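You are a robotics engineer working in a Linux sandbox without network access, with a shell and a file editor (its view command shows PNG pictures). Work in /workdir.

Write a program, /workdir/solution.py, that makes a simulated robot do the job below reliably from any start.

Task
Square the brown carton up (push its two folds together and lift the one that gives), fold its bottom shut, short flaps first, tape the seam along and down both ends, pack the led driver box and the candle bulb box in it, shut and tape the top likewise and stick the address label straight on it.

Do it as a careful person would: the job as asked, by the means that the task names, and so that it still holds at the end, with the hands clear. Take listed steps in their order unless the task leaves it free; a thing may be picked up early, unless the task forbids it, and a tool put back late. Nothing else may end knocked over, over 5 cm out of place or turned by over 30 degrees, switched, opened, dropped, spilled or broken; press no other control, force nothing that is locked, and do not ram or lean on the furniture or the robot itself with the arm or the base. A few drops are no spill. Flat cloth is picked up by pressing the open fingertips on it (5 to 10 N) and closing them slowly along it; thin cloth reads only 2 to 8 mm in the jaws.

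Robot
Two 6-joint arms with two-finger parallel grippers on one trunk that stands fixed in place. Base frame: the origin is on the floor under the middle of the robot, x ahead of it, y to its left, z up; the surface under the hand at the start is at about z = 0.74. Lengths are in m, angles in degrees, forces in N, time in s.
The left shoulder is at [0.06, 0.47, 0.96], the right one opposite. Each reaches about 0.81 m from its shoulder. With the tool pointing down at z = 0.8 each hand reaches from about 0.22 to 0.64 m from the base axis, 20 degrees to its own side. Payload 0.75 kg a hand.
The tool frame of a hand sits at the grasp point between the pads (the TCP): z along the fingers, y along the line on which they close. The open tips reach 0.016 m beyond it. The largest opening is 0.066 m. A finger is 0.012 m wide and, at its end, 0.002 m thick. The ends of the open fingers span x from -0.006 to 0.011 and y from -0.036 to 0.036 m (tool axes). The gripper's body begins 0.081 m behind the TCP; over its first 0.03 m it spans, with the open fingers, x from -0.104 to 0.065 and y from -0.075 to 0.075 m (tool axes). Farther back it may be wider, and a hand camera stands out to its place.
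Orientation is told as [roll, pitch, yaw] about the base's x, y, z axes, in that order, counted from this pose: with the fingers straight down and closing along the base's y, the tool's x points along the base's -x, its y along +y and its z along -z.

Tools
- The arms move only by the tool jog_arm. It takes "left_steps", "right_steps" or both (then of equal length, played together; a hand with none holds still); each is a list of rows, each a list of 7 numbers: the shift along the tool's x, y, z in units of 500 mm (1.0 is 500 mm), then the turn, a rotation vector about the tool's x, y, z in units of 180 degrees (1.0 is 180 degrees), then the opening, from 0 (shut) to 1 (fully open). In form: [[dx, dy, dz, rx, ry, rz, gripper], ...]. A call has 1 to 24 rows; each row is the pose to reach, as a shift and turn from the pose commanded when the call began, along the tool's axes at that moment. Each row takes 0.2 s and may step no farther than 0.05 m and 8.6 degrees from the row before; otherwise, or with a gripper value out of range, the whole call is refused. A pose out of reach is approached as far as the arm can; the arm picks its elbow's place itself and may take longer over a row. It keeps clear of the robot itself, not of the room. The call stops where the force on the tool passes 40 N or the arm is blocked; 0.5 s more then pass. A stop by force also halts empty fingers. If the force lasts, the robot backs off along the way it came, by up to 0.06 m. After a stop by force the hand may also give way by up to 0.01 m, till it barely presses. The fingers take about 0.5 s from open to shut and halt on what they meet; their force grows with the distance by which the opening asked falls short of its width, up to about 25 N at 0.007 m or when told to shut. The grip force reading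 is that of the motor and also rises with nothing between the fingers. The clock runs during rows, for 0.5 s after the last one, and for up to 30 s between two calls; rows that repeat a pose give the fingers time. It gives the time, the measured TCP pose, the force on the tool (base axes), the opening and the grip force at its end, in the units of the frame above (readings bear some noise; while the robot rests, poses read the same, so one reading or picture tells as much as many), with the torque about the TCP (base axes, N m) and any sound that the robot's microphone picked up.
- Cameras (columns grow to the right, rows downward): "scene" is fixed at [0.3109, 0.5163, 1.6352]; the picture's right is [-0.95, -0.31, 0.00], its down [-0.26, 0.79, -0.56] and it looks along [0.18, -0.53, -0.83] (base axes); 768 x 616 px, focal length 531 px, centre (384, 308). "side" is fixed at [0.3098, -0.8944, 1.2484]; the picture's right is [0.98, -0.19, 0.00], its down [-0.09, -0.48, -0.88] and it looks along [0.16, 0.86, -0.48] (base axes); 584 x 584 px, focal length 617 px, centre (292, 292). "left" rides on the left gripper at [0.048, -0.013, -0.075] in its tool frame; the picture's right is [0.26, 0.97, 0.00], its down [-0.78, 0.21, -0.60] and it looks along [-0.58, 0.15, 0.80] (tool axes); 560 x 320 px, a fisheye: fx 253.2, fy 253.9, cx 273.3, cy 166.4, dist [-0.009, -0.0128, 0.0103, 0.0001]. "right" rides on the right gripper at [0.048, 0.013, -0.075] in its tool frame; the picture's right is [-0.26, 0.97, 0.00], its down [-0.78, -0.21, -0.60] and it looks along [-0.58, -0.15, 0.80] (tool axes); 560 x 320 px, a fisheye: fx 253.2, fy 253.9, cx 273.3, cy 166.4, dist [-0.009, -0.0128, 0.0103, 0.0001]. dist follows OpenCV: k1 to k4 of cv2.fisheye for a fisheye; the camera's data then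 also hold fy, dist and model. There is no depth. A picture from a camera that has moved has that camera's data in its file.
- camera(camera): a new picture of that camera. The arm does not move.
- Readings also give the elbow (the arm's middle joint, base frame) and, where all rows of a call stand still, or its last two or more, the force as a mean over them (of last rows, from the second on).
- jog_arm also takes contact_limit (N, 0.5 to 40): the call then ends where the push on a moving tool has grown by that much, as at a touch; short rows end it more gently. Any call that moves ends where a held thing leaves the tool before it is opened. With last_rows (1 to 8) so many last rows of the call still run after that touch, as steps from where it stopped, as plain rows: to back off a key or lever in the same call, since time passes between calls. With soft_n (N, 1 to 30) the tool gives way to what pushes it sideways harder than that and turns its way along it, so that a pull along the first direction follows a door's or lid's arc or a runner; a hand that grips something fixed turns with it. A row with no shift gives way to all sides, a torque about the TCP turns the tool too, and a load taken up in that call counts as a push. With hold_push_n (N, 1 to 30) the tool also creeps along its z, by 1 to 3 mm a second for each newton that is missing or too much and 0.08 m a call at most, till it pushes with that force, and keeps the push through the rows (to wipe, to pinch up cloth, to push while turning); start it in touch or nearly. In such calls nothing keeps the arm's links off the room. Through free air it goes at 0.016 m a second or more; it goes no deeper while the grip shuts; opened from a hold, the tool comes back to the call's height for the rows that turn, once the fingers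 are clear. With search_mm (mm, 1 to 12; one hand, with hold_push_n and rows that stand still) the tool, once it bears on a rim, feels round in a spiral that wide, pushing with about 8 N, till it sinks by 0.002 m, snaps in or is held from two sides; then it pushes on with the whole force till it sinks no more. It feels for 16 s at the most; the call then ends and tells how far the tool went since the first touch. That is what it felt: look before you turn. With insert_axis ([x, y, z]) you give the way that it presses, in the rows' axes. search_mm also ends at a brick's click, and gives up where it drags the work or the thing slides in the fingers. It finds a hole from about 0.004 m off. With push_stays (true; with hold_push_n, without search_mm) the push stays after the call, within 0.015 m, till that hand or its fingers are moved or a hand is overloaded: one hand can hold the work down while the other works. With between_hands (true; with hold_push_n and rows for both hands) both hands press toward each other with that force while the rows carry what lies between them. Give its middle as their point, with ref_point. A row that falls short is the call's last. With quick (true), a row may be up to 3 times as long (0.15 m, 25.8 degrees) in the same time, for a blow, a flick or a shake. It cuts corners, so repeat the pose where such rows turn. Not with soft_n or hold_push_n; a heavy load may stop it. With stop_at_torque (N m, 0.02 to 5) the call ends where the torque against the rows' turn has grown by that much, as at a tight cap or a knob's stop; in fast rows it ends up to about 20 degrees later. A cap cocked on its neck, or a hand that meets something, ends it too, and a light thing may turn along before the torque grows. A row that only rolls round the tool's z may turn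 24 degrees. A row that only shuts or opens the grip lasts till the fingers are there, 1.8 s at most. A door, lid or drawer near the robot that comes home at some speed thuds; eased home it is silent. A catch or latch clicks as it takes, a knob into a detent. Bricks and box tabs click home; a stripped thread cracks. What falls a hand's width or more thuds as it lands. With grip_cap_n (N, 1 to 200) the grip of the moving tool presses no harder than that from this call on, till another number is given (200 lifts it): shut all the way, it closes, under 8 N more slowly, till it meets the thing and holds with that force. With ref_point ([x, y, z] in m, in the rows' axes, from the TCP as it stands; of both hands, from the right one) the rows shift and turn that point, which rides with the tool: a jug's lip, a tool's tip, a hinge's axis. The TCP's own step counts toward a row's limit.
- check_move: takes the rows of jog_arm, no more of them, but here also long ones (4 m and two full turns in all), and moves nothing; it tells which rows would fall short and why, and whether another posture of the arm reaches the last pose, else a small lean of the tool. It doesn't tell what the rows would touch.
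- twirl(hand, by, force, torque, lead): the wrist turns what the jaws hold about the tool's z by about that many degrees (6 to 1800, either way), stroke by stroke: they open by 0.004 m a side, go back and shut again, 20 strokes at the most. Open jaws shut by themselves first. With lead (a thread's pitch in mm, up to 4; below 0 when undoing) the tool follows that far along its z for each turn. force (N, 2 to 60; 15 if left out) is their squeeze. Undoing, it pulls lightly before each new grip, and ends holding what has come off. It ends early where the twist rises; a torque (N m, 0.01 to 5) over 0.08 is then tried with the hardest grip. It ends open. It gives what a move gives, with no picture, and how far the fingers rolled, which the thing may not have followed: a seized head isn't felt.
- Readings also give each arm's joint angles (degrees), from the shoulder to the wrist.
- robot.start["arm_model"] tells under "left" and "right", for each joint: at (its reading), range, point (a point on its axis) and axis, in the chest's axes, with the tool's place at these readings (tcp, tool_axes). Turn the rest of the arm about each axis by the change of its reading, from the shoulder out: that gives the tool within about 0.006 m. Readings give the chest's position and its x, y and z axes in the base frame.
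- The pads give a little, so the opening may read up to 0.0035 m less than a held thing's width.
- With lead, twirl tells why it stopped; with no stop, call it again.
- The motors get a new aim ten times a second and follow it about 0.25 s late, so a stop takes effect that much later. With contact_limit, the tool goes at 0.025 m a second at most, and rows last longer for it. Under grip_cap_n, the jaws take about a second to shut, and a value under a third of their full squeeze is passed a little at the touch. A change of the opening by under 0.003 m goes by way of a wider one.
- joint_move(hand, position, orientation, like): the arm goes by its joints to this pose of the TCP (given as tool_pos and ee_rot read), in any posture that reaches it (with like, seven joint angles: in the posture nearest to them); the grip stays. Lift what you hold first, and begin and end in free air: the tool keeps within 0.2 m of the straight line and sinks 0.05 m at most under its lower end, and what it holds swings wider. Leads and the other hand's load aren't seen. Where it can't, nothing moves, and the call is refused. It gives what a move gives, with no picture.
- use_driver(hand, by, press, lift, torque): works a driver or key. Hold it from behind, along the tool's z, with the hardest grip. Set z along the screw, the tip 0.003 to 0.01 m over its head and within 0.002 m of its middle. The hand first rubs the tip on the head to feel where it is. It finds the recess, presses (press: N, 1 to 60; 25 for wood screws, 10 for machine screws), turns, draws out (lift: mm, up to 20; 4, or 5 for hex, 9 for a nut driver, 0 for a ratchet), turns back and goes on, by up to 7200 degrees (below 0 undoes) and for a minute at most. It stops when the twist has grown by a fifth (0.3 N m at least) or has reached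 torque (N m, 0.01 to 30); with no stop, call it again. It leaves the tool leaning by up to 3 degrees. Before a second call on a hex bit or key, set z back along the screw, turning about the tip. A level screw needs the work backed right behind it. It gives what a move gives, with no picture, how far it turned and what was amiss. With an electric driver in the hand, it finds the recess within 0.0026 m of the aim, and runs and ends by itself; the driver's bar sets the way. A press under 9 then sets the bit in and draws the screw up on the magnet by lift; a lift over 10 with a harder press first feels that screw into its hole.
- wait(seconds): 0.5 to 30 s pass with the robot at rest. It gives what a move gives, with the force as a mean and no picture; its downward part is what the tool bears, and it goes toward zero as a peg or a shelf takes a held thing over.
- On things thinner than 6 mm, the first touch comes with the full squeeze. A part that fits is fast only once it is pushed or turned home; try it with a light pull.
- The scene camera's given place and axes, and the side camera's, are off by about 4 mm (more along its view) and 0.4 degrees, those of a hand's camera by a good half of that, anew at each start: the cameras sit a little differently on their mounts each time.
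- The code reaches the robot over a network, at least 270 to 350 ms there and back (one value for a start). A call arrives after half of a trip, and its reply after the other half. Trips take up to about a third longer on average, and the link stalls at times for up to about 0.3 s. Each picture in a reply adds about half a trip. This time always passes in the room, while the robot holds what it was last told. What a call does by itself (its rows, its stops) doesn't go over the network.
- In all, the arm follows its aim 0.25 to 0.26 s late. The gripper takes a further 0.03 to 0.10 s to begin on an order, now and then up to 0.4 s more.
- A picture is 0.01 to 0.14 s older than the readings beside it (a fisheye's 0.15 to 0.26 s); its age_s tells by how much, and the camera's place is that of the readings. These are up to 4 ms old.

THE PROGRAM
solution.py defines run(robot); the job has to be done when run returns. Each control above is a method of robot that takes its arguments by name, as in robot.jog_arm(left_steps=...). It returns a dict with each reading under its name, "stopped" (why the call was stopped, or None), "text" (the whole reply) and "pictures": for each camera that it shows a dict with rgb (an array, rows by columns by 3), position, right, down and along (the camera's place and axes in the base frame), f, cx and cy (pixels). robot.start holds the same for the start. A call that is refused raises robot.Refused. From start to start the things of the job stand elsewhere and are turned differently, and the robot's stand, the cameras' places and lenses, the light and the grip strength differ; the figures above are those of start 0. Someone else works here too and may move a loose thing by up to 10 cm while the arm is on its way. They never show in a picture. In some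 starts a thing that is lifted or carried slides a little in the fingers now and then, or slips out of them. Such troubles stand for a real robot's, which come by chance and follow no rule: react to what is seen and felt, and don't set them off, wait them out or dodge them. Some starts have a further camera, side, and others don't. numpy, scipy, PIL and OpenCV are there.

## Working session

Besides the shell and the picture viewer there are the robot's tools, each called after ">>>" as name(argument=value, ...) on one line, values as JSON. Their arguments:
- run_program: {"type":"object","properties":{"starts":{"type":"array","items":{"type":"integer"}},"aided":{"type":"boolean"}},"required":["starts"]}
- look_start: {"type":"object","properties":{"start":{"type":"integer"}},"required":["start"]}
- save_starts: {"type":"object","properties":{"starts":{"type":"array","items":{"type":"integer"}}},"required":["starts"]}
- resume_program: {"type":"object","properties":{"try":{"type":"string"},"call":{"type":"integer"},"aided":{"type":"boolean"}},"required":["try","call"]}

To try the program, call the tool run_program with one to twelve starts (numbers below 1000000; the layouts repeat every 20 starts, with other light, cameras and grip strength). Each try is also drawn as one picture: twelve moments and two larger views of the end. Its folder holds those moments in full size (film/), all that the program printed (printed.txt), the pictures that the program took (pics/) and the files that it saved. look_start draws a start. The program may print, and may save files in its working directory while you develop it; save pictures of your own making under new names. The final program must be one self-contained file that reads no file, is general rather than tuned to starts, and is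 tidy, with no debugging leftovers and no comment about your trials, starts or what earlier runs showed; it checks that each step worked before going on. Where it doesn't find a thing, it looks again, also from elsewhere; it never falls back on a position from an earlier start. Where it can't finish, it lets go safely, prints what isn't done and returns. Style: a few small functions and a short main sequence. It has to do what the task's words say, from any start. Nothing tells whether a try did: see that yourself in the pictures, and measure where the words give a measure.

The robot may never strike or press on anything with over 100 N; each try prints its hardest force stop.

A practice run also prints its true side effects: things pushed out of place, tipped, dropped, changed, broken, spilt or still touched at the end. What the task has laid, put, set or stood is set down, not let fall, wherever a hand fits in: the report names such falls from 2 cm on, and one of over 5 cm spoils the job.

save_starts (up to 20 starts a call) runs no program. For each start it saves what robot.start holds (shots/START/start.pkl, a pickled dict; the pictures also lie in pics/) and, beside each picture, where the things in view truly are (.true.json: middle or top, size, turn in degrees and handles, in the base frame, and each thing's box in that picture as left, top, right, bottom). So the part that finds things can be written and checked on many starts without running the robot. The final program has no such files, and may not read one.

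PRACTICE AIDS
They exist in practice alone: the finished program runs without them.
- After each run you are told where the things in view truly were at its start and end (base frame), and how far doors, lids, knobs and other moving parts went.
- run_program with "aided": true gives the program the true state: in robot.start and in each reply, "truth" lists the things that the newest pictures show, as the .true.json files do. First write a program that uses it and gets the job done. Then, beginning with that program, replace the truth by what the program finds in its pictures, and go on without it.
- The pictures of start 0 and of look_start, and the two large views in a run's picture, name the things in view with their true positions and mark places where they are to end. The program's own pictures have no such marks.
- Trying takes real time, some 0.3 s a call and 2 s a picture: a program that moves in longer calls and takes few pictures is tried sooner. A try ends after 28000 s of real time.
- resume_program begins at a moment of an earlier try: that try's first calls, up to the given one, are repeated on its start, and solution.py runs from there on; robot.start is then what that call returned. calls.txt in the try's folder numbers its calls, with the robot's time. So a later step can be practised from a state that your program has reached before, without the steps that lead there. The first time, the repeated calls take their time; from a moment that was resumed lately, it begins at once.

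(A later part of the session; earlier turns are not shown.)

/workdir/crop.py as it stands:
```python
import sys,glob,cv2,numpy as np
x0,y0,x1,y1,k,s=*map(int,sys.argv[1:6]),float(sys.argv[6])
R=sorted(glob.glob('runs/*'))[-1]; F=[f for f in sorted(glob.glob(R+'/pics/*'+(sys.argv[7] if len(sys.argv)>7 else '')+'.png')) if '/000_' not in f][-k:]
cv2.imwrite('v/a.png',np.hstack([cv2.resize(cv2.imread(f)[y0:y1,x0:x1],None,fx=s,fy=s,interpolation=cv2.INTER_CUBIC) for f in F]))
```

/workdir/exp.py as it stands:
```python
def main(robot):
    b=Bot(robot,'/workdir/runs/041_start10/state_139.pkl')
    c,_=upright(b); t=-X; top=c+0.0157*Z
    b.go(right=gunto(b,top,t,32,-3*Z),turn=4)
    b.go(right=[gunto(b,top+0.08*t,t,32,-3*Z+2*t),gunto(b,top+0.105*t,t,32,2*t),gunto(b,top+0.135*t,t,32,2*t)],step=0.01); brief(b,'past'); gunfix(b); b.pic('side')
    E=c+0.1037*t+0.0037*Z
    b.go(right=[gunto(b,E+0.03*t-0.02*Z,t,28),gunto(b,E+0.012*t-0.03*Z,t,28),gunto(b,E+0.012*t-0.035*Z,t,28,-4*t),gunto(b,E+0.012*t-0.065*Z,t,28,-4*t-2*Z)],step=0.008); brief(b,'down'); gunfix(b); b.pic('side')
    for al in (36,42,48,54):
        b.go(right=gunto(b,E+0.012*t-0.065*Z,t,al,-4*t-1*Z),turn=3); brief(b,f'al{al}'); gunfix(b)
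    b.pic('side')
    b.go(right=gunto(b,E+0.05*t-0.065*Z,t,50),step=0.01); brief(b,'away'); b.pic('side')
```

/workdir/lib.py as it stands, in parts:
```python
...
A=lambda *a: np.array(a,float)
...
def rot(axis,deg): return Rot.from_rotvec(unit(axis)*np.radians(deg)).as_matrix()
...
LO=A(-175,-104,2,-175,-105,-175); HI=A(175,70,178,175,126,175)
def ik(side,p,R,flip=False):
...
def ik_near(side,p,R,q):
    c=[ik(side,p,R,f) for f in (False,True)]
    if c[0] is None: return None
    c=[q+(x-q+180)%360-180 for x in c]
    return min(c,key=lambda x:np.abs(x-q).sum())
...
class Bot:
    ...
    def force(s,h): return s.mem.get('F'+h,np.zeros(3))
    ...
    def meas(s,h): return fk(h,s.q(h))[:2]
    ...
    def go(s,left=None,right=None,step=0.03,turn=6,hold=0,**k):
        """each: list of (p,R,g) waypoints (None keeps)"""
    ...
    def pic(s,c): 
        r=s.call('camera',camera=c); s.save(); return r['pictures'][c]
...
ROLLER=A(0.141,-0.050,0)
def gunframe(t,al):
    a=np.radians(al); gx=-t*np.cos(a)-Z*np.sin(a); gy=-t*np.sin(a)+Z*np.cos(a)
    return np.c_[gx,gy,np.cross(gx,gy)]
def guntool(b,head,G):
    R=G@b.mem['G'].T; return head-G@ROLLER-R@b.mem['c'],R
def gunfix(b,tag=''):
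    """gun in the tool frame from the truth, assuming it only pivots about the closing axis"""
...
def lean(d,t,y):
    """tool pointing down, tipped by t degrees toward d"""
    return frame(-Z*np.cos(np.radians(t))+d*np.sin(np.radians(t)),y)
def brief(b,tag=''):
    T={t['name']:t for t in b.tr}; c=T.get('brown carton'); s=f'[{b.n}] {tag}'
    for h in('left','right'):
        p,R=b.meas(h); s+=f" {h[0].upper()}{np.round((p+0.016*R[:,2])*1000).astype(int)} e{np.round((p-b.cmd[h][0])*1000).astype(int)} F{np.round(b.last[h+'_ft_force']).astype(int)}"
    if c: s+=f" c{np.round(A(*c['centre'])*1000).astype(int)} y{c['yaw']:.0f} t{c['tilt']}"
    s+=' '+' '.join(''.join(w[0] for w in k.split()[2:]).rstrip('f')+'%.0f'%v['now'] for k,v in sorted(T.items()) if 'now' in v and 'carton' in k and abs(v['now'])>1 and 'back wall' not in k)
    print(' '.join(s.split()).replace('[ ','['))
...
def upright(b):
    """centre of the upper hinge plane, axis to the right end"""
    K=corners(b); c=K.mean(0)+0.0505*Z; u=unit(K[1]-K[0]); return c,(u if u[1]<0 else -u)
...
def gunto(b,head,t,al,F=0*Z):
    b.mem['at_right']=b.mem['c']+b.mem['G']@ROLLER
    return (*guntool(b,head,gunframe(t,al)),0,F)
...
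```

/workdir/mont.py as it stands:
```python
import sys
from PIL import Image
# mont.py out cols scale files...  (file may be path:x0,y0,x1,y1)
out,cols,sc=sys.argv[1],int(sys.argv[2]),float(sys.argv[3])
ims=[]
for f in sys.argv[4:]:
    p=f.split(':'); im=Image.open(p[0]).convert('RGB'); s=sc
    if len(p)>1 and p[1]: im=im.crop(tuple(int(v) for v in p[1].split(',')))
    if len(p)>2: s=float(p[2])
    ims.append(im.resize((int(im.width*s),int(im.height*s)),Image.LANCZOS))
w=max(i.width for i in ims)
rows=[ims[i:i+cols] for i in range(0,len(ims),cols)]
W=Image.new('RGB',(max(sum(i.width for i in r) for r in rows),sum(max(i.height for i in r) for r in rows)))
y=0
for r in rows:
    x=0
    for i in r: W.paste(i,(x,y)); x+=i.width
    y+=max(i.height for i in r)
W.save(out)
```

```bash
cd /workdir && ls shots/0 shots/0/pics; python3 -c "
import json,glob
for f in sorted(glob.glob('shots/10/*.true.json')+glob.glob('shots/10/pics/*.true.json'))[:1]:
    d=json.load(open(f)); print(f)
    for t in (d if isinstance(d,list) else d['things']): print(t)
"; ls pics | head
```

```text
shots/0:
pics
start.pkl

shots/0/pics:
000_left.json
000_left.png
000_left.true.json
000_right.json
000_right.png
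000_right.true.json
000_scene.json
000_scene.png
000_scene.true.json
000_side.json
000_side.png
000_side.true.json
shots/10/pics/000_left.true.json
{'name': 'brown carton', 'centre': [0.378, 0.083, 0.742], 'size': [0.2, 0.101, 0.004], 'yaw': 9.0, 'tilt': 0, 'foot_top_z': [0.74, 0.743]}
{'name': 'led driver box', 'centre': [0.314, -0.302, 0.76], 'size': [0.135, 0.05, 0.04], 'yaw': 55.0, 'tilt': 0, 'foot_top_z': [0.74, 0.78], 'box': [30, -13, 128, 95]}
{'name': 'brown carton inside', 'top': [0.385, 0.039, 0.813], 'size': [0.188, 0.128], 'yaw': 9.0}
{'name': 'candle bulb box', 'centre': [0.453, -0.313, 0.76], 'size': [0.135, 0.05, 0.04], 'yaw': 69.0, 'tilt': 0, 'foot_top_z': [0.74, 0.78], 'box': [46, 76, 115, 128]}
{'name': 'address label', 'centre': [0.622, -0.304, 0.815], 'size': [0.076, 0.114, 0.0], 'yaw': -84.0, 'tilt': 0, 'foot_top_z': [0.814, 0.816], 'box': [71, 187, 101, 217]}
{'name': 'brown carton left bottom flap', 'centre': [0.362, -0.003, 0.748], 'handles': [[0.388, -0.026, 0.749]], 'moves': 'turns', 'axis': [0.99, 0.16, 0.03], 'pivot': [0.356, 0.032, 0.748], 'now': 0.0, 'shut_open': [90.0, 0.0], 'box': [207, 36, 259, 118]}
{'name': 'brown carton left wall', 'centre': [0.348, 0.078, 0.748], 'moves': 'turns', 'axis': [0.16, -0.99, 0.0], 'pivot': [0.417, 0.09, 0.749], 'now': 2.0, 'shut_open': [90.0, 0.0], 'box': [256, 35, 325, 119]}
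{'name': 'brown carton front bottom flap', 'centre': [0.392, -0.002, 0.742], 'handles': [[0.365, -0.034, 0.742]], 'moves': 'turns', 'axis': [-0.99, -0.16, 0.0], 'pivot': [0.386, 0.033, 0.742], 'now': 0.0, 'shut_open': [90.0, 0.0], 'box': [206, 36, 258, 121]}
{'name': 'brown carton left top flap', 'centre': [0.335, 0.16, 0.748], 'handles': [[0.33, 0.186, 0.748]], 'moves': 'turns', 'axis': [-0.99, -0.16, -0.03], 'pivot': [0.341, 0.124, 0.748], 'now': 0.0, 'shut_open': [90.0, 0.0], 'box': [310, 40, 369, 119]}
{'name': 'brown carton front top flap', 'centre': [0.364, 0.168, 0.742], 'handles': [[0.359, 0.195, 0.742]], 'moves': 'turns', 'axis': [0.99, 0.16, 0.0], 'pivot': [0.37, 0.133, 0.742], 'now': 0.0, 'shut_open': [90.0, 0.0], 'box': [311, 39, 370, 122]}
{'name': 'label feeder', 'centre': [0.648, -0.301, 0.777], 'size': [0.12, 0.118, 0.075], 'yaw': -84.0, 'tilt': 0, 'foot_top_z': [0.74, 0.815], 'box': [69, 186, 111, 225]}
{'name': 'brown carton back wall', 'centre': [0.516, 0.106, 0.751], 'moves': 'turns', 'axis': [0.16, -0.99, 0.0], 'pivot': [0.615, 0.123, 0.749], 'now': 178.0, 'shut_open': [90.0, 0.0], 'box': [255, 117, 315, 203]}
{'name': 'brown carton back bottom flap', 'centre': [0.53, 0.021, 0.751], 'handles': [[0.567, -0.001, 0.751]], 'moves': 'turns', 'axis': [0.99, 0.16, 0.0], 'pivot': [0.524, 0.056, 0.751], 'now': 0.0, 'shut_open': [90.0, 0.0], 'box': [214, 119, 256, 203]}
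{'name': 'brown carton back top flap', 'centre': [0.502, 0.191, 0.751], 'handles': [[0.497, 0.218, 0.751]], 'moves': 'turns', 'axis': [-0.99, -0.16, 0.0], 'pivot': [0.508, 0.156, 0.751], 'now': 0.0, 'shut_open': [90.0, 0.0], 'box': [303, 120, 353, 202]}
{'name': 'brown carton right bottom flap', 'centre': [0.559, 0.03, 0.744], 'handles': [[0.542, -0.001, 0.743]], 'moves': 'turns', 'axis': [-0.99, -0.16, -0.03], 'pivot': [0.553, 0.065, 0.744], 'now': -0.0, 'shut_open': [90.0, 0.0]}
{'name': 'brown carton right top flap', 'centre': [0.532, 0.192, 0.744], 'handles': [[0.528, 0.219, 0.744]], 'moves': 'turns', 'axis': [0.99, 0.16, 0.03], 'pivot': [0.538, 0.157, 0.744], 'now': -0.0, 'shut_open': [90.0, 0.0]}
```

View /workdir/start0/pics/000_side.png

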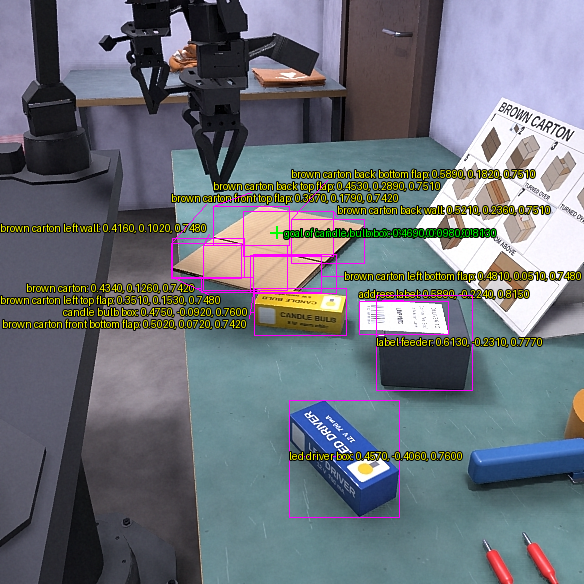

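```bash
cd /workdir && python3 mont.py v/a.png 2 1 runs/042_start10/pics/194_side.png runs/042_start10/pics/197_side.png runs/042_start10/pics/202_side.png runs/042_start10/pics/204_side.png; ls runs/040_start10/pics runs/041_start10/pics; cat runs/040_start10/log.txt; cat runs/040_start10/solution.py | head -20; ls runs/040_start10
```

```text
runs/040_start10/pics:
169_side.json
169_side.png
174_side.json
174_side.png
176_side.json
176_side.png
178_side.json
178_side.png

runs/041_start10/pics:
179_side.json
179_side.png
192_side.json
192_side.png
195_side.json
195_side.png
200_side.json
200_side.png
202_side.json
202_side.png
     gun pivot 43.3 pry -0.0 tcp in gun [-0.0557 -0.0152  0.0131] roller [ 0.5112 -0.0452  1.0032]
[123] above L[369 -72 916] e[-3 1 -3] F[0 -1 25] R[475 -72 1136] e[-11 3 8] F[13 8 1] c[429 -145 861] y1 t90 bb90 bt2 fb90 ft2 lb96 lw88 rb96
     gun pivot 43.6 pry 0.1 tcp in gun [-0.0556 -0.0154  0.0131] roller [ 0.5139 -0.074   0.9516]
[125] pressed L[369 -72 916] e[-3 1 -3] F[0 -1 25] R[472 -76 1112] e[-14 0 -1] F[3 1 -2] c[429 -145 861] y1 t90 bb90 bt2 fb90 ft2 lb96 lw88 rb96
     gun pivot 43.3 pry -0.4 tcp in gun [-0.0559 -0.0153  0.0123] roller [ 0.5055 -0.0814  0.9265]
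  >> 127 heard: rip
[127] drawn L[369 -72 916] e[-3 1 -3] F[0 -1 25] R[436 -74 1111] e[-15 2 -1] F[7 5 6] c[429 -145 861] y1 t90 bb91 bt2 fb90 ft2 lb96 lw88 rb96
     gun pivot 43.9 pry -0.3 tcp in gun [-0.0563 -0.0151  0.0128] roller [ 0.4695 -0.0812  0.9256]
  >> 129 heard: rip
[129] drawn L[369 -72 916] e[-3 1 -3] F[0 -1 25] R[401 -74 1111] e[-14 1 -2] F[7 4 5] c[429 -145 861] y1 t90 bb91 bt2 fb90 ft2 lb96 lw88 rb96
     gun pivot 43.8 pry 0.3 tcp in gun [-0.0563 -0.0149  0.0127] roller [ 0.4367 -0.0799  0.9256]
['blue tape gun']
import sys; sys.path.insert(0,'/workdir')
from lib import *
import traceback
def run(robot):
    try:
        exec(open('/workdir/exp.py').read(),globals()); main(robot)
    except Exception: print(traceback.format_exc()[-700:])
calls.txt
film
film.png
log.txt
pics
printed.txt
solution.py
state_123.pkl
state_124.pkl
state_125.pkl
state_126.pkl
state_127.pkl
state_128.pkl
state_129.pkl
state_130.pkl
```

View /workdir/v/a.png

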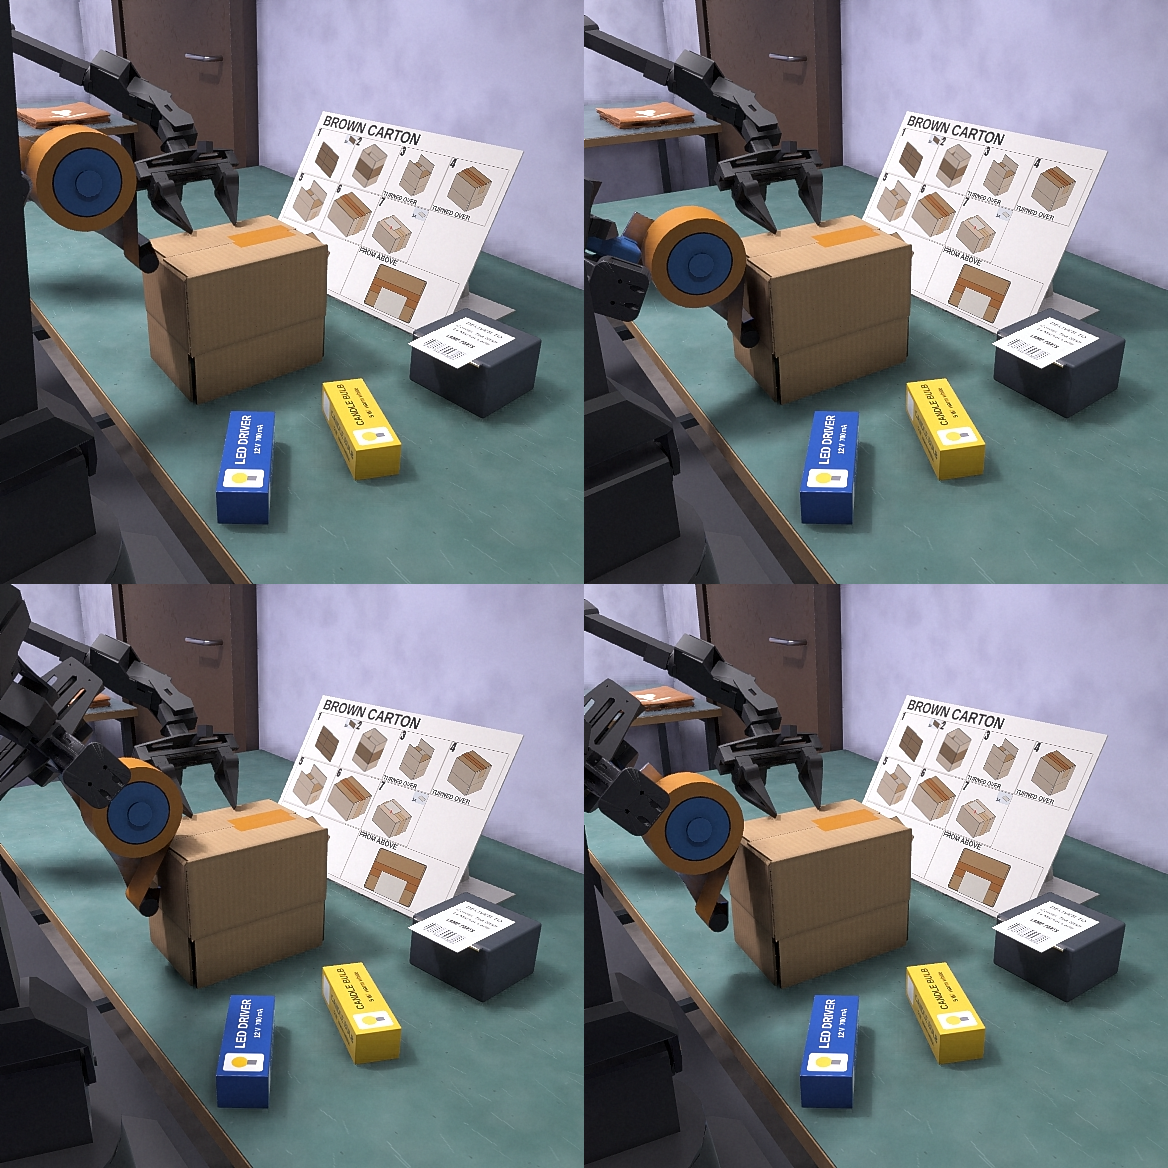

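```bash
cd /workdir && cat > exp.py <<'E'
def main(robot):
    b=Bot(robot,'/workdir/runs/040_start10/state_130.pkl')
    c,_=upright(b); t=-X; top=c+0.0157*Z
    p0,R=b.cmd['right']; print(p0,b.force('right'))
    for F in (6,5,4,3,2,1):
        p0=p0+0.008*t
        b.go(right=(p0,R,0,-F*Z+2*t),step=0.004); brief(b,f'F{F}'); gunfix(b)
    b.pic('side')
    for k in range(1,9):
        b.go(right=(p0+0.005*k*Z,R,0,0*Z),step=0.005); brief(b,f'up{5*k}'); gunfix(b)
        if k in(3,8): b.pic('side')
E
python3 dry.py
```

```text
 ok
```

>>> resume_program(try="040_start10", call=130, aided=true)

```text
start 10: the program ran to its end; ended at 311 s after 17 calls; force stops 0; side effects: order back bottom is still touched; order front bottom is still touched; order gun is still touched; picture: runs/043_start10/film.png
truly, at the start (base frame, m): brown carton middle [0.378, 0.083, 0.742], turned 9.0 degrees; led driver box middle [0.314, -0.302, 0.76], turned 55.0 degrees; brown carton inside top [0.385, 0.039, 0.813], turned 9.0 degrees; candle bulb box middle [0.453, -0.313, 0.76], turned 69.0 degrees; address label middle [0.622, -0.304, 0.815], turned -84.0 degrees; brown carton left bottom flap middle [0.362, -0.003, 0.748], turned to 0.0 degrees (shut 90.0, open 0.0); brown carton left wall middle [0.348, 0.078, 0.748], turned to 2.0 degrees (shut 90.0, open 0.0); brown carton front bottom flap middle [0.392, -0.002, 0.742], turned to 0.0 degrees (shut 90.0, open 0.0); brown carton left top flap middle [0.335, 0.16, 0.748], turned to 0.0 degrees (shut 90.0, open 0.0); brown carton front top flap middle [0.364, 0.168, 0.742], turned to 0.0 degrees (shut 90.0, open 0.0); label feeder middle [0.648, -0.301, 0.777], turned -84.0 degrees; brown carton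 back wall middle [0.516, 0.106, 0.751], turned to 178.0 degrees (shut 90.0, open 0.0); brown carton back bottom flap middle [0.53, 0.021, 0.751], turned to 0.0 degrees (shut 90.0, open 0.0); brown carton back top flap middle [0.502, 0.191, 0.751], turned to 0.0 degrees (shut 90.0, open 0.0); brown carton right bottom flap middle [0.559, 0.03, 0.744], turned to -0.0 degrees (shut 90.0, open 0.0); brown carton right top flap middle [0.532, 0.192, 0.744], turned to -0.0 degrees (shut 90.0, open 0.0)
truly, at the end (base frame, m): brown carton middle [0.429, -0.145, 0.861], turned 0.0 degrees; led driver box middle [0.314, -0.302, 0.76], turned 55.0 degrees; brown carton inside top [0.428, -0.073, 0.906], turned 0.0 degrees; candle bulb box middle [0.453, -0.313, 0.76], turned 69.0 degrees; address label middle [0.622, -0.304, 0.815], turned -84.0 degrees; brown carton left bottom flap middle [0.365, -0.075, 0.905], turned to 95.5 degrees (shut 90.0, open 0.0); brown carton left wall middle [0.329, -0.074, 0.861], turned to 87.7 degrees (shut 90.0, open 0.0); brown carton back bottom flap middle [0.433, -0.037, 0.912], turned to 90.5 degrees (shut 90.0, open 0.0); brown carton front bottom flap middle [0.429, -0.109, 0.912], turned to 90.5 degrees (shut 90.0, open 0.0); blue tape gun middle [0.387, -0.072, 1.124], turned -3.0 degrees; brown carton back wall middle [0.433, -0.001, 0.861], turned to 92.3 degrees (shut 90.0, open 0.0); brown carton right bottom flap middle [0.497, -0.071, 0.904], turned to 96.0 degrees (shut 90.0, open 0.0); brown carton left top flap middle [0.329, -0.074, 0.779], turned to 0.0 degrees (shut 90.0, open 0.0); brown carton back top flap middle [0.433, -0.002, 0.775], turned to 1.5 degrees (shut 90.0, open 0.0); brown carton front top flap middle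 [0.429, -0.144, 0.775], turned to 1.6 degrees (shut 90.0, open 0.0); brown carton right wall middle [0.533, -0.072, 0.861], turned to 87.7 degrees (shut 90.0, open 0.0)
truly, parts that move: brown carton left bottom flap turns from 90 (shut) to 0 (open) degrees: 0 at the start, 0 to 95.5 on the way, 95.5 at the end; brown carton left wall turns from 90 (shut) to 0 (open) degrees: 2 at the start, 2 to 87.7 on the way, 87.7 at the end; brown carton front bottom flap turns from 90 (shut) to 0 (open) degrees: 0 at the start, 0 to 90.5 on the way, 90.5 at the end; brown carton left top flap turns from 90 (shut) to 0 (open) degrees: 0 at the start, 0 to 0 on the way, 0 at the end; brown carton front top flap turns from 90 (shut) to 0 (open) degrees: 0 at the start, 0 to 2 on the way, 1.6 at the end; brown carton back wall turns from 90 (shut) to 0 (open) degrees: 178 at the start, 92.3 to 178 on the way, 92.3 at the end; brown carton back bottom flap turns from 90 (shut) to 0 (open) degrees: 0 at the start, 0 to 90.6 on the way, 90.5 at the end; brown carton back top flap turns from 90 (shut) to 0 (open) degrees: 0 at the start, 0 to 1.6 on the way, 1.5 at the end
```

```bash
cd /workdir && R=$(ls -d runs/* | sort -V | tail -1); sed -e 's/L\[[^R]*R\[/R[/' -e 's/ c\[.*//' -e 's/tcp in gun.*roller/roller/' $R/log.txt; python3 crop.py 60 100 380 330 3 1.3 side
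```

```text
[ 0.4111 -0.0861  1.1239] [-2.  0. -8.]
[131] F6 R[393 -73 1112] e[-14 3 -1] F[7 5 5]
     gun pivot 43.6 pry 0.1 roller [ 0.4278 -0.0784  0.9256]
  >> 132 heard: rip
[132] F5 R[385 -73 1112] e[-14 2 -1] F[7 5 4]
     gun pivot 43.4 pry 0.1 roller [ 0.4209 -0.0767  0.9255]
[133] F4 R[376 -72 1112] e[-15 3 -1] F[8 6 2]
     gun pivot 43.5 pry 0.3 roller [ 0.4119 -0.0758  0.9255]
[134] F3 R[371 -73 1112] e[-12 2 -1] F[10 7 1]
     gun pivot 43.5 pry -0.1 roller [ 0.4069 -0.0761  0.9255]
[135] F2 R[369 -75 1112] e[-7 0 -1] F[13 10 0]
     gun pivot 43.5 pry 0.3 roller [ 0.407  -0.0789  0.9266]
[136] F1 R[366 -77 1113] e[-2 -1 0] F[14 9 -1]
     gun pivot 43.6 pry 0.8 roller [ 0.4081 -0.0806  0.9278]
[138] up5 R[364 -76 1121] e[-4 0 3] F[5 3 -7]
     gun pivot 43.8 pry 0.8 roller [ 0.4064 -0.0803  0.9369]
[139] up10 R[362 -74 1126] e[-6 1 3] F[3 2 -9]
     gun pivot 43.5 pry 0.7 roller [ 0.4044 -0.0768  0.9419]
[140] up15 R[359 -72 1131] e[-8 3 3] F[2 2 -9]
     gun pivot 43.7 pry 0.8 roller [ 0.4024 -0.0748  0.9469]
[142] up20 R[358 -72 1137] e[-10 3 4] F[0 0 -7]
     gun pivot 43.6 pry 0.4 roller [ 0.4005 -0.0748  0.9518]
[143] up25 R[357 -73 1142] e[-10 3 4] F[-2 -2 -9]
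     gun pivot 43.7 pry 0.9 roller [ 0.4004 -0.0749  0.9569]
[144] up30 R[357 -72 1148] e[-11 3 5] F[-4 -4 -8]
     gun pivot 43.8 pry 0.1 roller [ 0.3972 -0.0748  0.9627]
[145] up35 R[356 -72 1152] e[-11 3 4] F[-3 -4 -9]
     gun pivot 43.9 pry 0.6 roller [ 0.3985 -0.0747  0.9668]
[146] up40 R[356 -72 1159] e[-12 3 5] F[-4 -5 -9]
     gun pivot 44.0 pry 0.4 roller [ 0.3971 -0.0747  0.9738]
```

View /workdir/v/a.png

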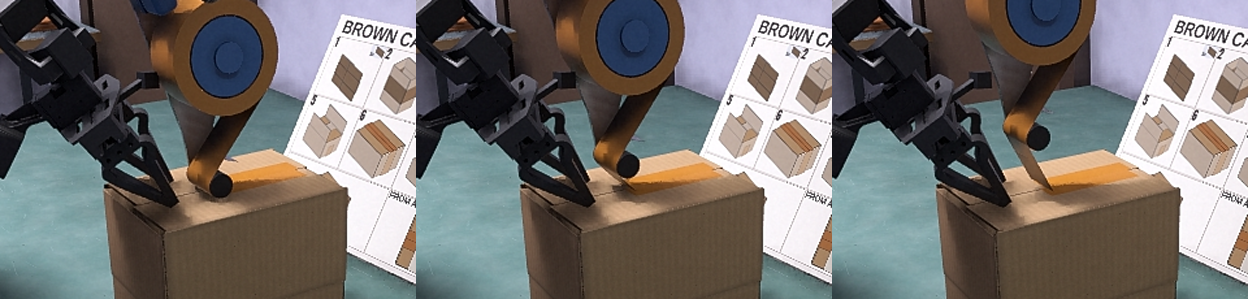

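```bash
cd /workdir && python3 crop.py 160 130 280 260 3 4 side; ls runs/043_start10/film | head -20
```

```text
00_292s.png
01_292s.png
02_292s.png
03_308s.png
04_308s.png
05_308s.png
06_308s.png
07_308s.png
08_308s.png
09_311s.png
10_311s.png
11_311s.png
```

View /workdir/v/a.png

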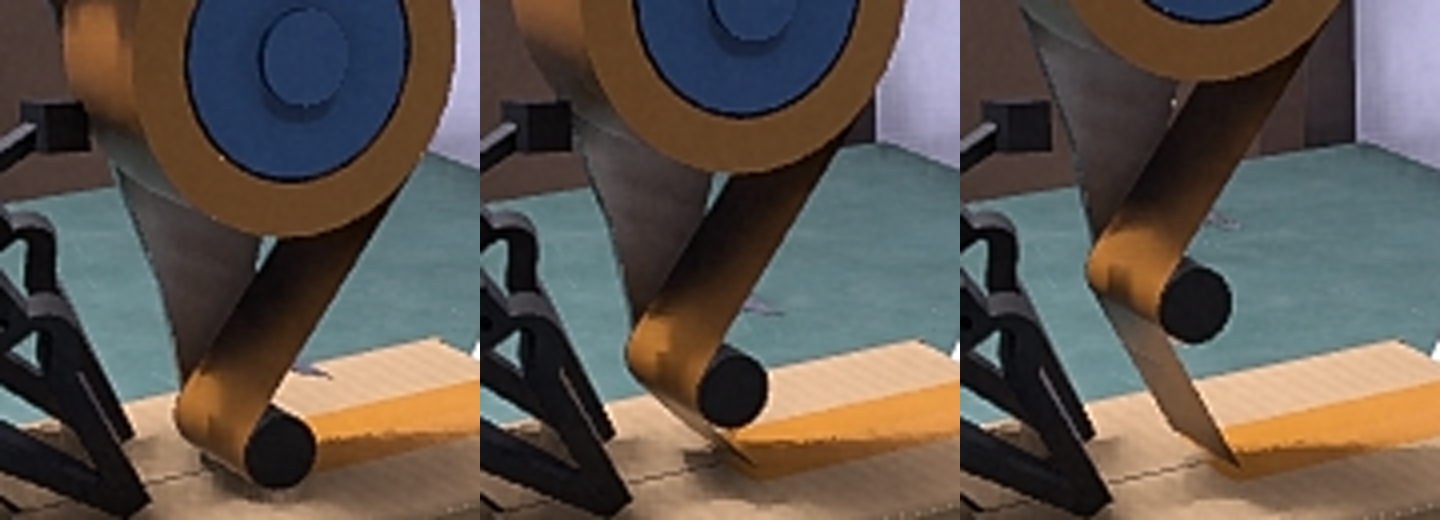

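```bash
cd /workdir && cat > an8.py <<'E'
from lib import *
class B: pass
b=B(); b.mem={}; b.mem['G']=rot(Y,-43.5)@np.c_[Z,Y,-X]; b.mem['c']=b.mem['G']@A(0.056,0.015,-0.013)
def mp(c,t,top=0.9152):
    print('c',c,'t',t.round(2)); als=range(0,141,10); print('      ',' '.join('%9d'%a for a in als))
    for s,d in((-0.116,0.035),(-0.116,0),(-0.1,-0.012),(-0.05,-0.012),(0,-0.012),(0.05,-0.012),(0.1,-0.012),(0.116,0),(0.116,0.04),(0.14,0.07)):
        row=[]
        for al in als:
            p,R=guntool(b,A(*c,top-d)+s*t,gunframe(t,al)); o=''
            for f in(0,1):
                q=ik('right',p,R,f)
                if q is None: o='far'; break
                if (q>LO+2).all() and (q<HI-2).all(): o+='%s%d'%('nf'[f],abs(q[4]))
            row.append('%9s'%(o or '-'))
        print('%4d%4d'%(s*1e3,d*1e3),' '.join(row))
if __name__=='__main__':
    mp((0.43,-0.073),-X)
    mp((0.42,0.0),-Y)
    mp((0.42,-0.1),Y)
E
python3 an8.py
```

```text
c (0.43, -0.073) t [-1. -0. -0.]
               0        10        20        30        40        50        60        70        80        90       100       110       120       130       140
-116  35    n72f72    n53f53    n33f33    n14f14      n5f5    n22f22    n38f38    n55f55    n73f73       far       far       far       far       far       far
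-116   0    n65f65    n46f46    n26f26      n7f7    n10f10    n27f27    n44f44    n61f61    n82f82       far       far       far       far       far       far
-100 -12    n64f64    n45f45    n25f25      n6f6    n11f11    n28f28    n44f44    n61f61    n80f80       far       far       far       far       far       far
 -50 -12    n68f68    n49f49    n30f30    n12f12    n10f10    n25f25    n40f40    n55f55    n70f70    n90f90       far       far       far       far       far
   0 -12    n72f72    n54f54    n36f36    n20f20    n14f14       n23    n37f37    n51f51    n64f64    n78f78    n96f96       far       far       far       far
  50 -12    n75f75    n60f60    n44f44    n30f30       f21    n24f24    n34f34    n47f47    n60f60    n72f72    n83f83    n96f96       far       far       far
 100 -12    n79f79    n66f66    n53f53    n40f40    n31f31    n28f28       n34    n44f44    n56f56    n67f67    n77f77    n87f87    n96f96       far       far
 116   0    n81f81    n68f68    n56f56    n43f43    n33f33       f28       n32    n41f41    n52f52    n63f63    n73f73    n83f83    n91f91  n100f100       far
 116  40    n84f84    n72f72    n58f58    n44f44    n31f31    n22f22       n24    n34f34    n46f46    n57f57    n68f68    n78f78    n87f87    n95f95      n104
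 140  70    n86f86    n75f75    n63f63    n49f49    n35f35    n23f23    n19f19    n27f27    n39f39    n51f51    n61f61    n71f71    n80f80    n88f88    n96f96
c (0.42, 0.0) t [-0. -1. -0.]
               0        10        20        30        40        50        60        70        80        90       100       110       120       130       140
-116  35      n106      n103      n103       far       far       far       far       far       far       far       far       far       far       far       far
-116   0      n106      n104      n105       far       far       far       far       far       far       far       far       far       far       far       far
-100 -12      n107      n106      n106       far       far       far       far       far       far       far       far       far       far       far       far
 -50 -12      n111      n109      n109      n111       far       far       far       far       far       far       far       far       far       far       far
   0 -12      n115      n113      n112      n113      n119       far       far       far       far       far       far       far       far       far       far
  50 -12      n119      n117      n116      n117      n120       far       far       far       far       far       far       far       far       far       far
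 100 -12      n123      n121      n120      n120      n122         -       far       far       far       far       far       far       far       far       far
 116   0      n123      n121      n120      n120      n122         -       far       far       far       far       far       far       far       far       far
 116  40      n121      n119      n117      n117      n118      n121         -       far       far       far       far       far       far       far       far
 140  70      n122      n119      n117      n116      n116      n118      n123       far       far       far       far       far       far       far       far
c (0.42, -0.1) t [0. 1. 0.]
               0        10        20        30        40        50        60        70        80        90       100       110       120       130       140
-116  35       far       far         -      n108  n101f101    n94f94    n85f85    n76f76    n66f66    n54f54    n42f42    n29f29       f22    n27f27    n40f40
-116   0       far       far       far      n110      n104    n97f97    n89f89    n81f81    n71f71    n60f60    n48f48    n36f36    n29f29    n31f31    n40f40
-100 -12       far       far       far       far      n108  n101f101    n93f93    n84f84    n74f74    n63f63    n51f51    n39f39    n30f30    n29f29    n37f37
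 -50 -12       far       far       far       far       far       far    n99f99    n89f89    n78f78    n67f67    n54f54    n41f41       n28       f20    n25f25
   0 -12       far       far       far       far       far       far       far    n96f96    n83f83    n71f71    n58f58    n44f44    n29f29    n15f15    n14f14
  50 -12       far       far       far       far       far       far       far       far    n91f91    n76f76    n62f62    n47f47    n31f31    n15f15      n5f5
 100 -12       far       far       far       far       far       far       far       far       far    n83f83    n66f66    n51f51    n35f35    n18f18        n2
 116   0       far       far       far       far       far       far       far       far       far    n83f83    n66f66    n50f50    n34f34    n18f18      n5f5
 116  40       far       far       far       far       far       far       far       far       far    n76f76    n60f60    n45f45    n29f29    n13f13    n12f12
 140  70       far       far       far       far       far       far       far       far       far    n75f75    n59f59    n43f43    n27f27    n14f14    n18f18
```

```bash
cd /workdir && cat > an9.py <<'E'
from an8 import *
def path(a0=80,a1=30,a2=80):
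    P=[(-0.116,d,a0) for d in(0.03,0.015,0)]+[(s,-0.012,np.interp(s,[-0.1,0.08],[a0,a1])) for s in np.linspace(-0.1,0.1,21)]+[(0.116,d,a1) for d in(0,0.02,0.04)]
    return P+[(0.116+0.02*k,0.04+0.03*k,a1+(a2-a1)*k) for k in np.linspace(0,1,11)]
def test(c,ps,top,P):
    t=rot(Z,ps)@-X; best=None
    for f in(0,1):
        Q=[];reach=0
        for s,d,al in P:
            p,R=guntool(b,A(*c,top-d)+s*t,gunframe(t,al)); reach=max(reach,np.linalg.norm(p-0.1997*R[:,2]-A(.06,-.47,.96)))
            q=ik('right',p,R,f) if not Q else ik_near('right',p,R,Q[-1])
            if q is None: return None
            Q.append(q)
        Q=np.array(Q); m=min((Q-LO).min(),(HI-Q).min())
        if best is None or m>best[0]: best=(m,np.abs(Q[:,4]).min(),reach,f)
    return best
if __name__=='__main__':
  for top in(0.915,0.848):
    print('top',top)
    for c in((0.40,-0.15),(0.40,-0.08),(0.40,0),(0.44,-0.15),(0.44,-0.08),(0.44,0)):
        o=[]
        for ps in range(-30,61,10):
            r=test(c,ps,top,path()); o.append('%13s'%('-' if r is None else '%d/%d/%d%s'%(r[0],r[1],r[2]*1e3,'nf'[r[3]])))
        print(c,''.join(o))
E
python3 an9.py
```

```text
top 0.915
(0.4, -0.15)   -54/33/477n  -58/30/500n  -60/28/525n  -58/20/550n  -47/14/575n    10/8/600n            -            -            -            -
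(0.4, -0.08)   -47/36/504n  -53/31/525n  -57/28/550n  -60/21/576n  -61/12/602n            -            -            -            -            -
(0.4, 0)   -37/42/564n  -43/35/563n  -50/31/587n            -            -            -            -            -            -            -
(0.44, -0.15)   -53/31/506n  -58/29/530n  -60/23/556n  -58/15/582n            -            -            -            -            -            -
(0.44, -0.08)   -46/35/531n  -52/31/554n  -57/26/580n            -            -            -            -            -            -            -
(0.44, 0)   -34/41/569n  -43/36/590n            -            -            -            -            -            -            -            -
top 0.848
(0.4, -0.15)   -66/20/438n  -72/16/463n  -78/13/490n   -83/7/517n     8/2/544n     0/2/569n    3/56/593n            -            -            -
(0.4, -0.08)   -58/25/471n  -65/18/490n  -73/15/516n  -81/10/544n    21/2/572n  -36/12/599n            -            -            -            -
(0.4, 0)   -47/32/549n  -54/24/530n  -64/19/556n  -74/13/584n            -            -            -            -            -            -
(0.44, -0.15)   -65/18/470n  -73/15/496n  -80/11/523n   -56/2/551n   -59/8/578n    3/30/603n            -            -            -            -
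(0.44, -0.08)   -57/23/496n  -65/19/521n  -74/14/548n   -84/6/576n   -55/4/604n            -            -            -            -            -
(0.44, 0)   -45/31/545n  -54/24/559n  -65/19/586n            -            -            -            -            -            -            -
```

```bash
cd /workdir && cat > an10.py <<'E'
from an9 import *
for piv in(43.5,55):
  b.mem['G']=rot(Z,180)@rot(Y,-piv)@np.c_[Z,Y,-X]; b.mem['c']=b.mem['G']@A(0.056,0.015,-0.013)
  for top in(0.915,0.848):
    print('pivot',piv,'top',top)
    for c in((0.38,-0.15),(0.38,-0.08),(0.38,0),(0.42,-0.15),(0.42,-0.08),(0.42,0)):
        o=[]
        for ps in range(-60,21,10):
            r=test(c,ps,top,path()); o.append('%13s'%('-' if r is None else '%d/%d/%d%s'%(r[0],r[1],r[2]*1e3,'nf'[r[3]])))
        print(c,''.join(o))
# joints along one path
b.mem['G']=rot(Y,-43.5)@np.c_[Z,Y,-X]; b.mem['c']=b.mem['G']@A(0.056,0.015,-0.013)
q=None
for s,d,al in path()[::3]:
    p,R=guntool(b,A(0.40,-0.08,0.915-d)+s*-X,gunframe(-X,al)); q=ik('right',p,R,1) if q is None else ik_near('right',p,R,q); print(round(s,3),round(al),q.round())
p=A(0.66,-0.474,0.771)+A(-0.058,-0.018,0); R=lean(X,30,Y); print(ik('right',p,R).round(),ik('right',p,R,1).round(),ik('right',p,R@rot(Z,180)).round(),ik('right',p,R@rot(Z,180),1).round())
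E
python3 an10.py
```

```text
pivot 43.5 top 0.915
(0.38, -0.15)             -   30/38/550n   40/40/490n   47/34/463n   53/30/485n   42/29/510n   29/23/535n   17/17/560n   10/15/584n
(0.38, -0.08)             -            -   28/39/556n   42/37/492n   53/31/511n   52/29/535n   41/23/561n   27/15/587n            -
(0.38, 0)             -            -            -   25/43/567n   40/36/550n   40/32/573n   25/26/599n            -            -
(0.42, -0.15)             -   30/38/548n   43/38/485n   52/32/491n   55/29/515n   40/25/540n   27/18/566n   16/10/591n            -
(0.42, -0.08)             -            -   29/41/552n   43/35/517n   51/31/539n   43/27/564n   33/19/591n            -            -
(0.42, 0)             -            -            -   27/42/562n   40/35/576n   23/31/601n            -            -            -
pivot 43.5 top 0.848
(0.38, -0.15)     9/28/593n   25/25/535n   36/27/473n   46/22/422n   47/16/447n   36/15/474n   23/10/500n     9/4/527f     0/2/553f
(0.38, -0.08)             -    3/27/604n   23/27/541n   35/26/475n   46/19/475n   50/16/501n   36/11/528n    22/2/556n    10/8/583f
(0.38, 0)             -            -            -   21/33/552n   34/24/516n   42/20/542n   34/14/569n    23/6/597n            -
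(0.42, -0.15)     9/27/594n   25/26/533n   37/27/468n   47/19/454n   48/16/479n   35/13/506n    21/5/534n     8/5/561f    1/19/586f
(0.42, -0.08)             -    5/28/602n   24/29/537n   37/24/480n   47/18/505n   44/14/532n    34/8/560n    21/2/588f            -
(0.42, 0)             -            -            -   22/31/547n   35/24/545n   34/19/571n   22/12/599n            -            -
pivot 55 top 0.915
(0.38, -0.15)    23/23/568n   36/21/511n   47/27/450n   52/19/430n   46/14/457n   34/13/485n    21/7/515n    11/5/544f    7/37/573n
(0.38, -0.08)             -   21/22/578n   35/23/516n   47/22/455n   58/14/480n   47/11/509n    33/6/539n    21/2/569f    14/8/599f
(0.38, 0)             -            -   16/24/593n   33/27/527n   45/18/517n   46/13/545n    36/8/575n            -            -
(0.42, -0.15)    23/22/568n   37/22/508n   48/24/445n   55/14/460n   46/12/488n    32/9/518n    20/3/548f     8/2/577n            -
(0.42, -0.08)             -   21/22/576n   36/25/512n   48/18/483n   54/13/510n    46/9/539n   -12/1/570n    21/9/601f            -
(0.42, 0)             -            -   17/26/589n   34/24/522n   46/17/545n   37/13/574n    14/5/605n            -            -
pivot 55 top 0.848
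(0.38, -0.15)    18/12/555n    30/8/496n   40/13/434n   44/10/392n    39/1/421n    29/2/452n    16/7/484f    3/16/515f   -2/37/545f
(0.38, -0.08)             -   16/10/565n   29/11/502n   39/13/436n    49/3/446n    37/2/477n    29/6/509f   16/16/541f    7/27/572f
(0.38, 0)             -            -   12/12/581n   27/17/514n    38/8/486n    44/1/515n    37/2/547n   28/12/580f            -
(0.42, -0.15)     18/9/556n   30/11/494n   40/13/429n    48/6/425n   -88/2/455n    28/5/486f   14/13/518f    4/22/550f    3/54/580f
(0.42, -0.08)             -    16/9/563n   30/15/498n   40/11/449n    50/1/478n    34/1/509n   28/10/542f   17/22/574f            -
(0.42, 0)             -            -   13/14/577n   28/17/508n    39/5/515n    37/2/546n    28/4/578f            -            -
-0.116 80 [  29.   28.   56. -144.  -69.  -70.]
-0.1 80 [  30.   26.   50. -146.  -74.  -65.]
-0.07 72 [  36.   10.   76. -149.  -57.  -70.]
-0.04 63 [  43.   -1.   94. -155.  -43.  -69.]
-0.01 55 [  53.  -11.  108. -170.  -30.  -58.]
0.02 47 [  65.  -17.  119. -206.  -22.  -24.]
0.05 38 [  80.  -19.  128. -248.  -28.   18.]
0.08 30 [  94.  -16.  133. -267.  -43.   39.]
0.116 30 [ 103.  -14.  134. -266.  -50.   43.]
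0.116 30 [ 103.   -9.  138. -274.  -50.   56.]
0.122 45 [  90.  -17.  133. -253.  -32.   35.]
0.128 60 [  73.  -18.  126. -203.  -23.  -12.]
0.134 75 [  58.  -12.  118. -157.  -33.  -53.]
[-3. 38. 97.  6. 14. -8.] [  -3.   38.   97. -174.  -14.  172.] [ -3.  38.  97.   6.  14. 172.] [  -3.   38.   97. -174.  -14.   -8.]
```

```bash
cd /workdir && cat >> lib.py <<'E'
def gb(b,tag=''):
    g=[t for t in b.tr if 'tape gun' in t['name']]; p,R=b.meas('right'); s=f"[{b.n}] {tag} e{np.round((p-b.cmd['right'][0])*1000).astype(int)} F{np.round(b.last['right_ft_force']).astype(int)}"
    if g:
        g=g[0]; c=R.T@(A(*g['centre'])-p); d=c-R.T@(A(*g['handles'][0])-p)
        ang=np.degrees(np.arctan2(-d[0],d[2])); pry=np.degrees(np.arcsin(d[1]/np.linalg.norm(d)))-10.8
        G=rot(Y,-ang)@np.c_[Z,Y,-X]@rot(Z,pry); s+=f" piv{ang:.0f} pry{pry:.1f} al{-np.degrees(np.arctan2((R@G)[2,0],(R@G)[2,1])):.0f} roller{np.round((p+R@(c+G@ROLLER))*1000).astype(int)}"
    c=[t for t in b.tr if t['name']=='brown carton']
    if c: s+=f" c{np.round(A(*c[0]['centre'])*1000).astype(int)} y{c[0]['yaw']:.0f}"
    print(' '.join(s.split()).replace('[ ','['))
E
cat > exp.py <<'E'
def main(robot):
    b=Bot(robot,'/workdir/runs/041_start10/state_136.pkl')
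    c,_=upright(b); t=-X; top=c+0.0157*Z; gb(b,'start')
    b.go(right=[gunto(b,top+0.05*t,t,64,-6*Z+2*t),gunto(b,top+0.095*t,t,61,-5*Z+2*t)],step=0.01); gb(b,'edge'); print(b.q('right').round())
    E=c+0.1037*t+0.0037*Z
    b.go(right=gunto(b,E+0.008*t+0.009*Z,t,61,-3*Z+2*t),step=0.005); gb(b,'c1')
    b.go(right=gunto(b,E+0.016*t-0.002*Z,t,61,-2*Z+1*t),step=0.005); gb(b,'c2'); b.pic('side')
    b.go(right=gunto(b,E+0.012*t-0.018*Z,t,60,-2*Z-2*t),step=0.005); gb(b,'c3'); print(b.q('right').round())
    for d in(0.03,0.04,0.05): b.go(right=gunto(b,E+0.012*t-d*Z,t,60,-2*Z-3*t),step=0.005); gb(b,f'd{d}')
    b.pic('side')
    for al in (66,72,78):
        b.go(right=gunto(b,E+(0.012+(al-60)*0.001)*t-0.05*Z,t,al,-2*t-2*Z),turn=3); gb(b,f'al{al}')
    b.pic('side')
    b.go(right=gunto(b,E+0.06*t-0.05*Z,t,78),step=0.01); gb(b,'away'); b.pic('side')
E
python3 dry.py
```

```text
 ok
```

>>> resume_program(try="041_start10", call=136, aided=true)

```text
start 10: the program ran to its end; ended at 332 s after 15 calls; force stops 0; side effects: order back bottom is still touched; order gun is still touched; picture: runs/044_start10/film.png
truly, at the start (base frame, m): brown carton middle [0.378, 0.083, 0.742], turned 9.0 degrees; led driver box middle [0.314, -0.302, 0.76], turned 55.0 degrees; brown carton inside top [0.385, 0.039, 0.813], turned 9.0 degrees; candle bulb box middle [0.453, -0.313, 0.76], turned 69.0 degrees; address label middle [0.622, -0.304, 0.815], turned -84.0 degrees; brown carton left bottom flap middle [0.362, -0.003, 0.748], turned to 0.0 degrees (shut 90.0, open 0.0); brown carton left wall middle [0.348, 0.078, 0.748], turned to 2.0 degrees (shut 90.0, open 0.0); brown carton front bottom flap middle [0.392, -0.002, 0.742], turned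 to 0.0 degrees (shut 90.0, open 0.0); brown carton left top flap middle [0.335, 0.16, 0.748], turned to 0.0 degrees (shut 90.0, open 0.0); brown carton front top flap middle [0.364, 0.168, 0.742], turned to 0.0 degrees (shut 90.0, open 0.0); label feeder middle [0.648, -0.301, 0.777], turned -84.0 degrees; brown carton back wall middle [0.516, 0.106, 0.751], turned to 178.0 degrees (shut 90.0, open 0.0); brown carton back bottom flap middle [0.53, 0.021, 0.751], turned to 0.0 degrees (shut 90.0, open 0.0); brown carton back top flap middle [0.502, 0.191, 0.751], turned to 0.0 degrees (shut 90.0, open 0.0); brown carton right bottom flap middle [0.559, 0.03, 0.744], turned to -0.0 degrees (shut 90.0, open 0.0); brown carton right top flap middle [0.532, 0.192, 0.744], turned to -0.0 degrees (shut 90.0, open 0.0)
truly, at the end (base frame, m): brown carton middle [0.429, -0.146, 0.861], turned 1.0 degrees; led driver box middle [0.314, -0.302, 0.76], turned 55.0 degrees; brown carton inside top [0.428, -0.074, 0.906], turned 1.0 degrees; candle bulb box middle [0.453, -0.313, 0.76], turned 69.0 degrees; address label middle [0.622, -0.304, 0.815], turned -84.0 degrees; brown carton back bottom flap middle [0.434, -0.038, 0.912], turned to 90.5 degrees (shut 90.0, open 0.0); brown carton back wall middle [0.433, -0.002, 0.861], turned to 92.4 degrees (shut 90.0, open 0.0); blue tape gun middle [0.319, -0.071, 1.059], turned -7.0 degrees; brown carton left bottom flap middle [0.365, -0.076, 0.905], turned to 95.5 degrees (shut 90.0, open 0.0); brown carton front bottom flap middle [0.429, -0.11, 0.912], turned to 90.5 degrees (shut 90.0, open 0.0); brown carton left wall middle [0.329, -0.075, 0.861], turned to 87.6 degrees (shut 90.0, open 0.0); brown carton back top flap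 middle [0.433, -0.003, 0.775], turned to 0.5 degrees (shut 90.0, open 0.0); brown carton left top flap middle [0.329, -0.075, 0.779], turned to 0.0 degrees (shut 90.0, open 0.0); brown carton right top flap middle [0.533, -0.073, 0.779], turned to -0.0 degrees (shut 90.0, open 0.0); brown carton front top flap middle [0.429, -0.145, 0.775], turned to 2.4 degrees (shut 90.0, open 0.0); carton leaflet middle [0.76, 0.011, 0.873], turned -84.0 degrees
truly, parts that move: brown carton left bottom flap turns from 90 (shut) to 0 (open) degrees: 0 at the start, 0 to 95.5 on the way, 95.5 at the end; brown carton left wall turns from 90 (shut) to 0 (open) degrees: 2 at the start, 2 to 87.6 on the way, 87.6 at the end; brown carton front bottom flap turns from 90 (shut) to 0 (open) degrees: 0 at the start, 0 to 90.5 on the way, 90.5 at the end; brown carton left top flap turns from 90 (shut) to 0 (open) degrees: 0 at the start, 0 to 0 on the way, 0 at the end; brown carton front top flap turns from 90 (shut) to 0 (open) degrees: 0 at the start, 0 to 2.4 on the way, 2.4 at the end; brown carton back wall turns from 90 (shut) to 0 (open) degrees: 178 at the start, 92.4 to 178 on the way, 92.4 at the end; brown carton back bottom flap turns from 90 (shut) to 0 (open) degrees: 0 at the start, 0 to 90.6 on the way, 90.5 at the end; brown carton back top flap turns from 90 (shut) to 0 (open) degrees: 0 at the start, 0 to 1.6 on the way, 0.5 at the end
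```

```bash
cd /workdir && R=$(ls -d runs/* | sort -V | tail -1); cat $R/log.txt; python3 crop.py 70 170 270 370 4 1.8 side
```

```text
[136] start e[3 0 -1] F[2 3 -1] piv44 pry0.3 al68 roller[441 -81 926] c[429 -145 861] y1
  >> 137 heard: rip, rip
[137] edge e[1 1 -4] F[4 5 5] piv43 pry1.3 al58 roller[349 -77 926] c[429 -145 861] y1
[ 61. -14. 109.  -0.  35. 138.]
  >> 138 heard: rip
[138] c1 e[2 4 -2] F[4 5 5] piv44 pry1.3 al57 roller[334 -76 926] c[429 -145 861] y1
[139] c2 e[4 3 7] F[3 3 6] piv44 pry1.4 al55 roller[333 -74 926] c[429 -145 861] y1
  >> 141 heard: rip
[141] c3 e[10 3 11] F[-2 1 9] piv43 pry5.3 al48 roller[362 -70 926] c[429 -145 861] y1
[ 65. -15. 115. -11.  27. 146.]
[142] d0.03 e[13 3 14] F[0 2 10] piv44 pry7.7 al43 roller[377 -71 926] c[429 -145 861] y1
  >> 143 heard: rip
[143] d0.04 e[12 5 17] F[-2 2 11] piv44 pry9.8 al41 roller[384 -66 925] c[429 -145 861] y1
  >> 144 heard: rip
[144] d0.05 e[12 5 15] F[0 2 10] piv46 pry15.4 al34 roller[399 -72 927] c[429 -145 861] y1
[146] al66 e[14 6 21] F[-2 -1 6] piv46 pry15.9 al40 roller[401 -70 926] c[429 -145 861] y1
[147] al72 e[13 6 25] F[-3 0 8] piv46 pry16.8 al44 roller[403 -70 926] c[429 -145 861] y1
[148] al78 e[12 7 31] F[-5 -1 12] piv46 pry18.1 al49 roller[404 -67 926] c[429 -145 861] y1
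[150] away e[11 4 23] F[4 3 11] piv49 pry22.7 al44 roller[385 -81 925] c[429 -146 861] y1
```

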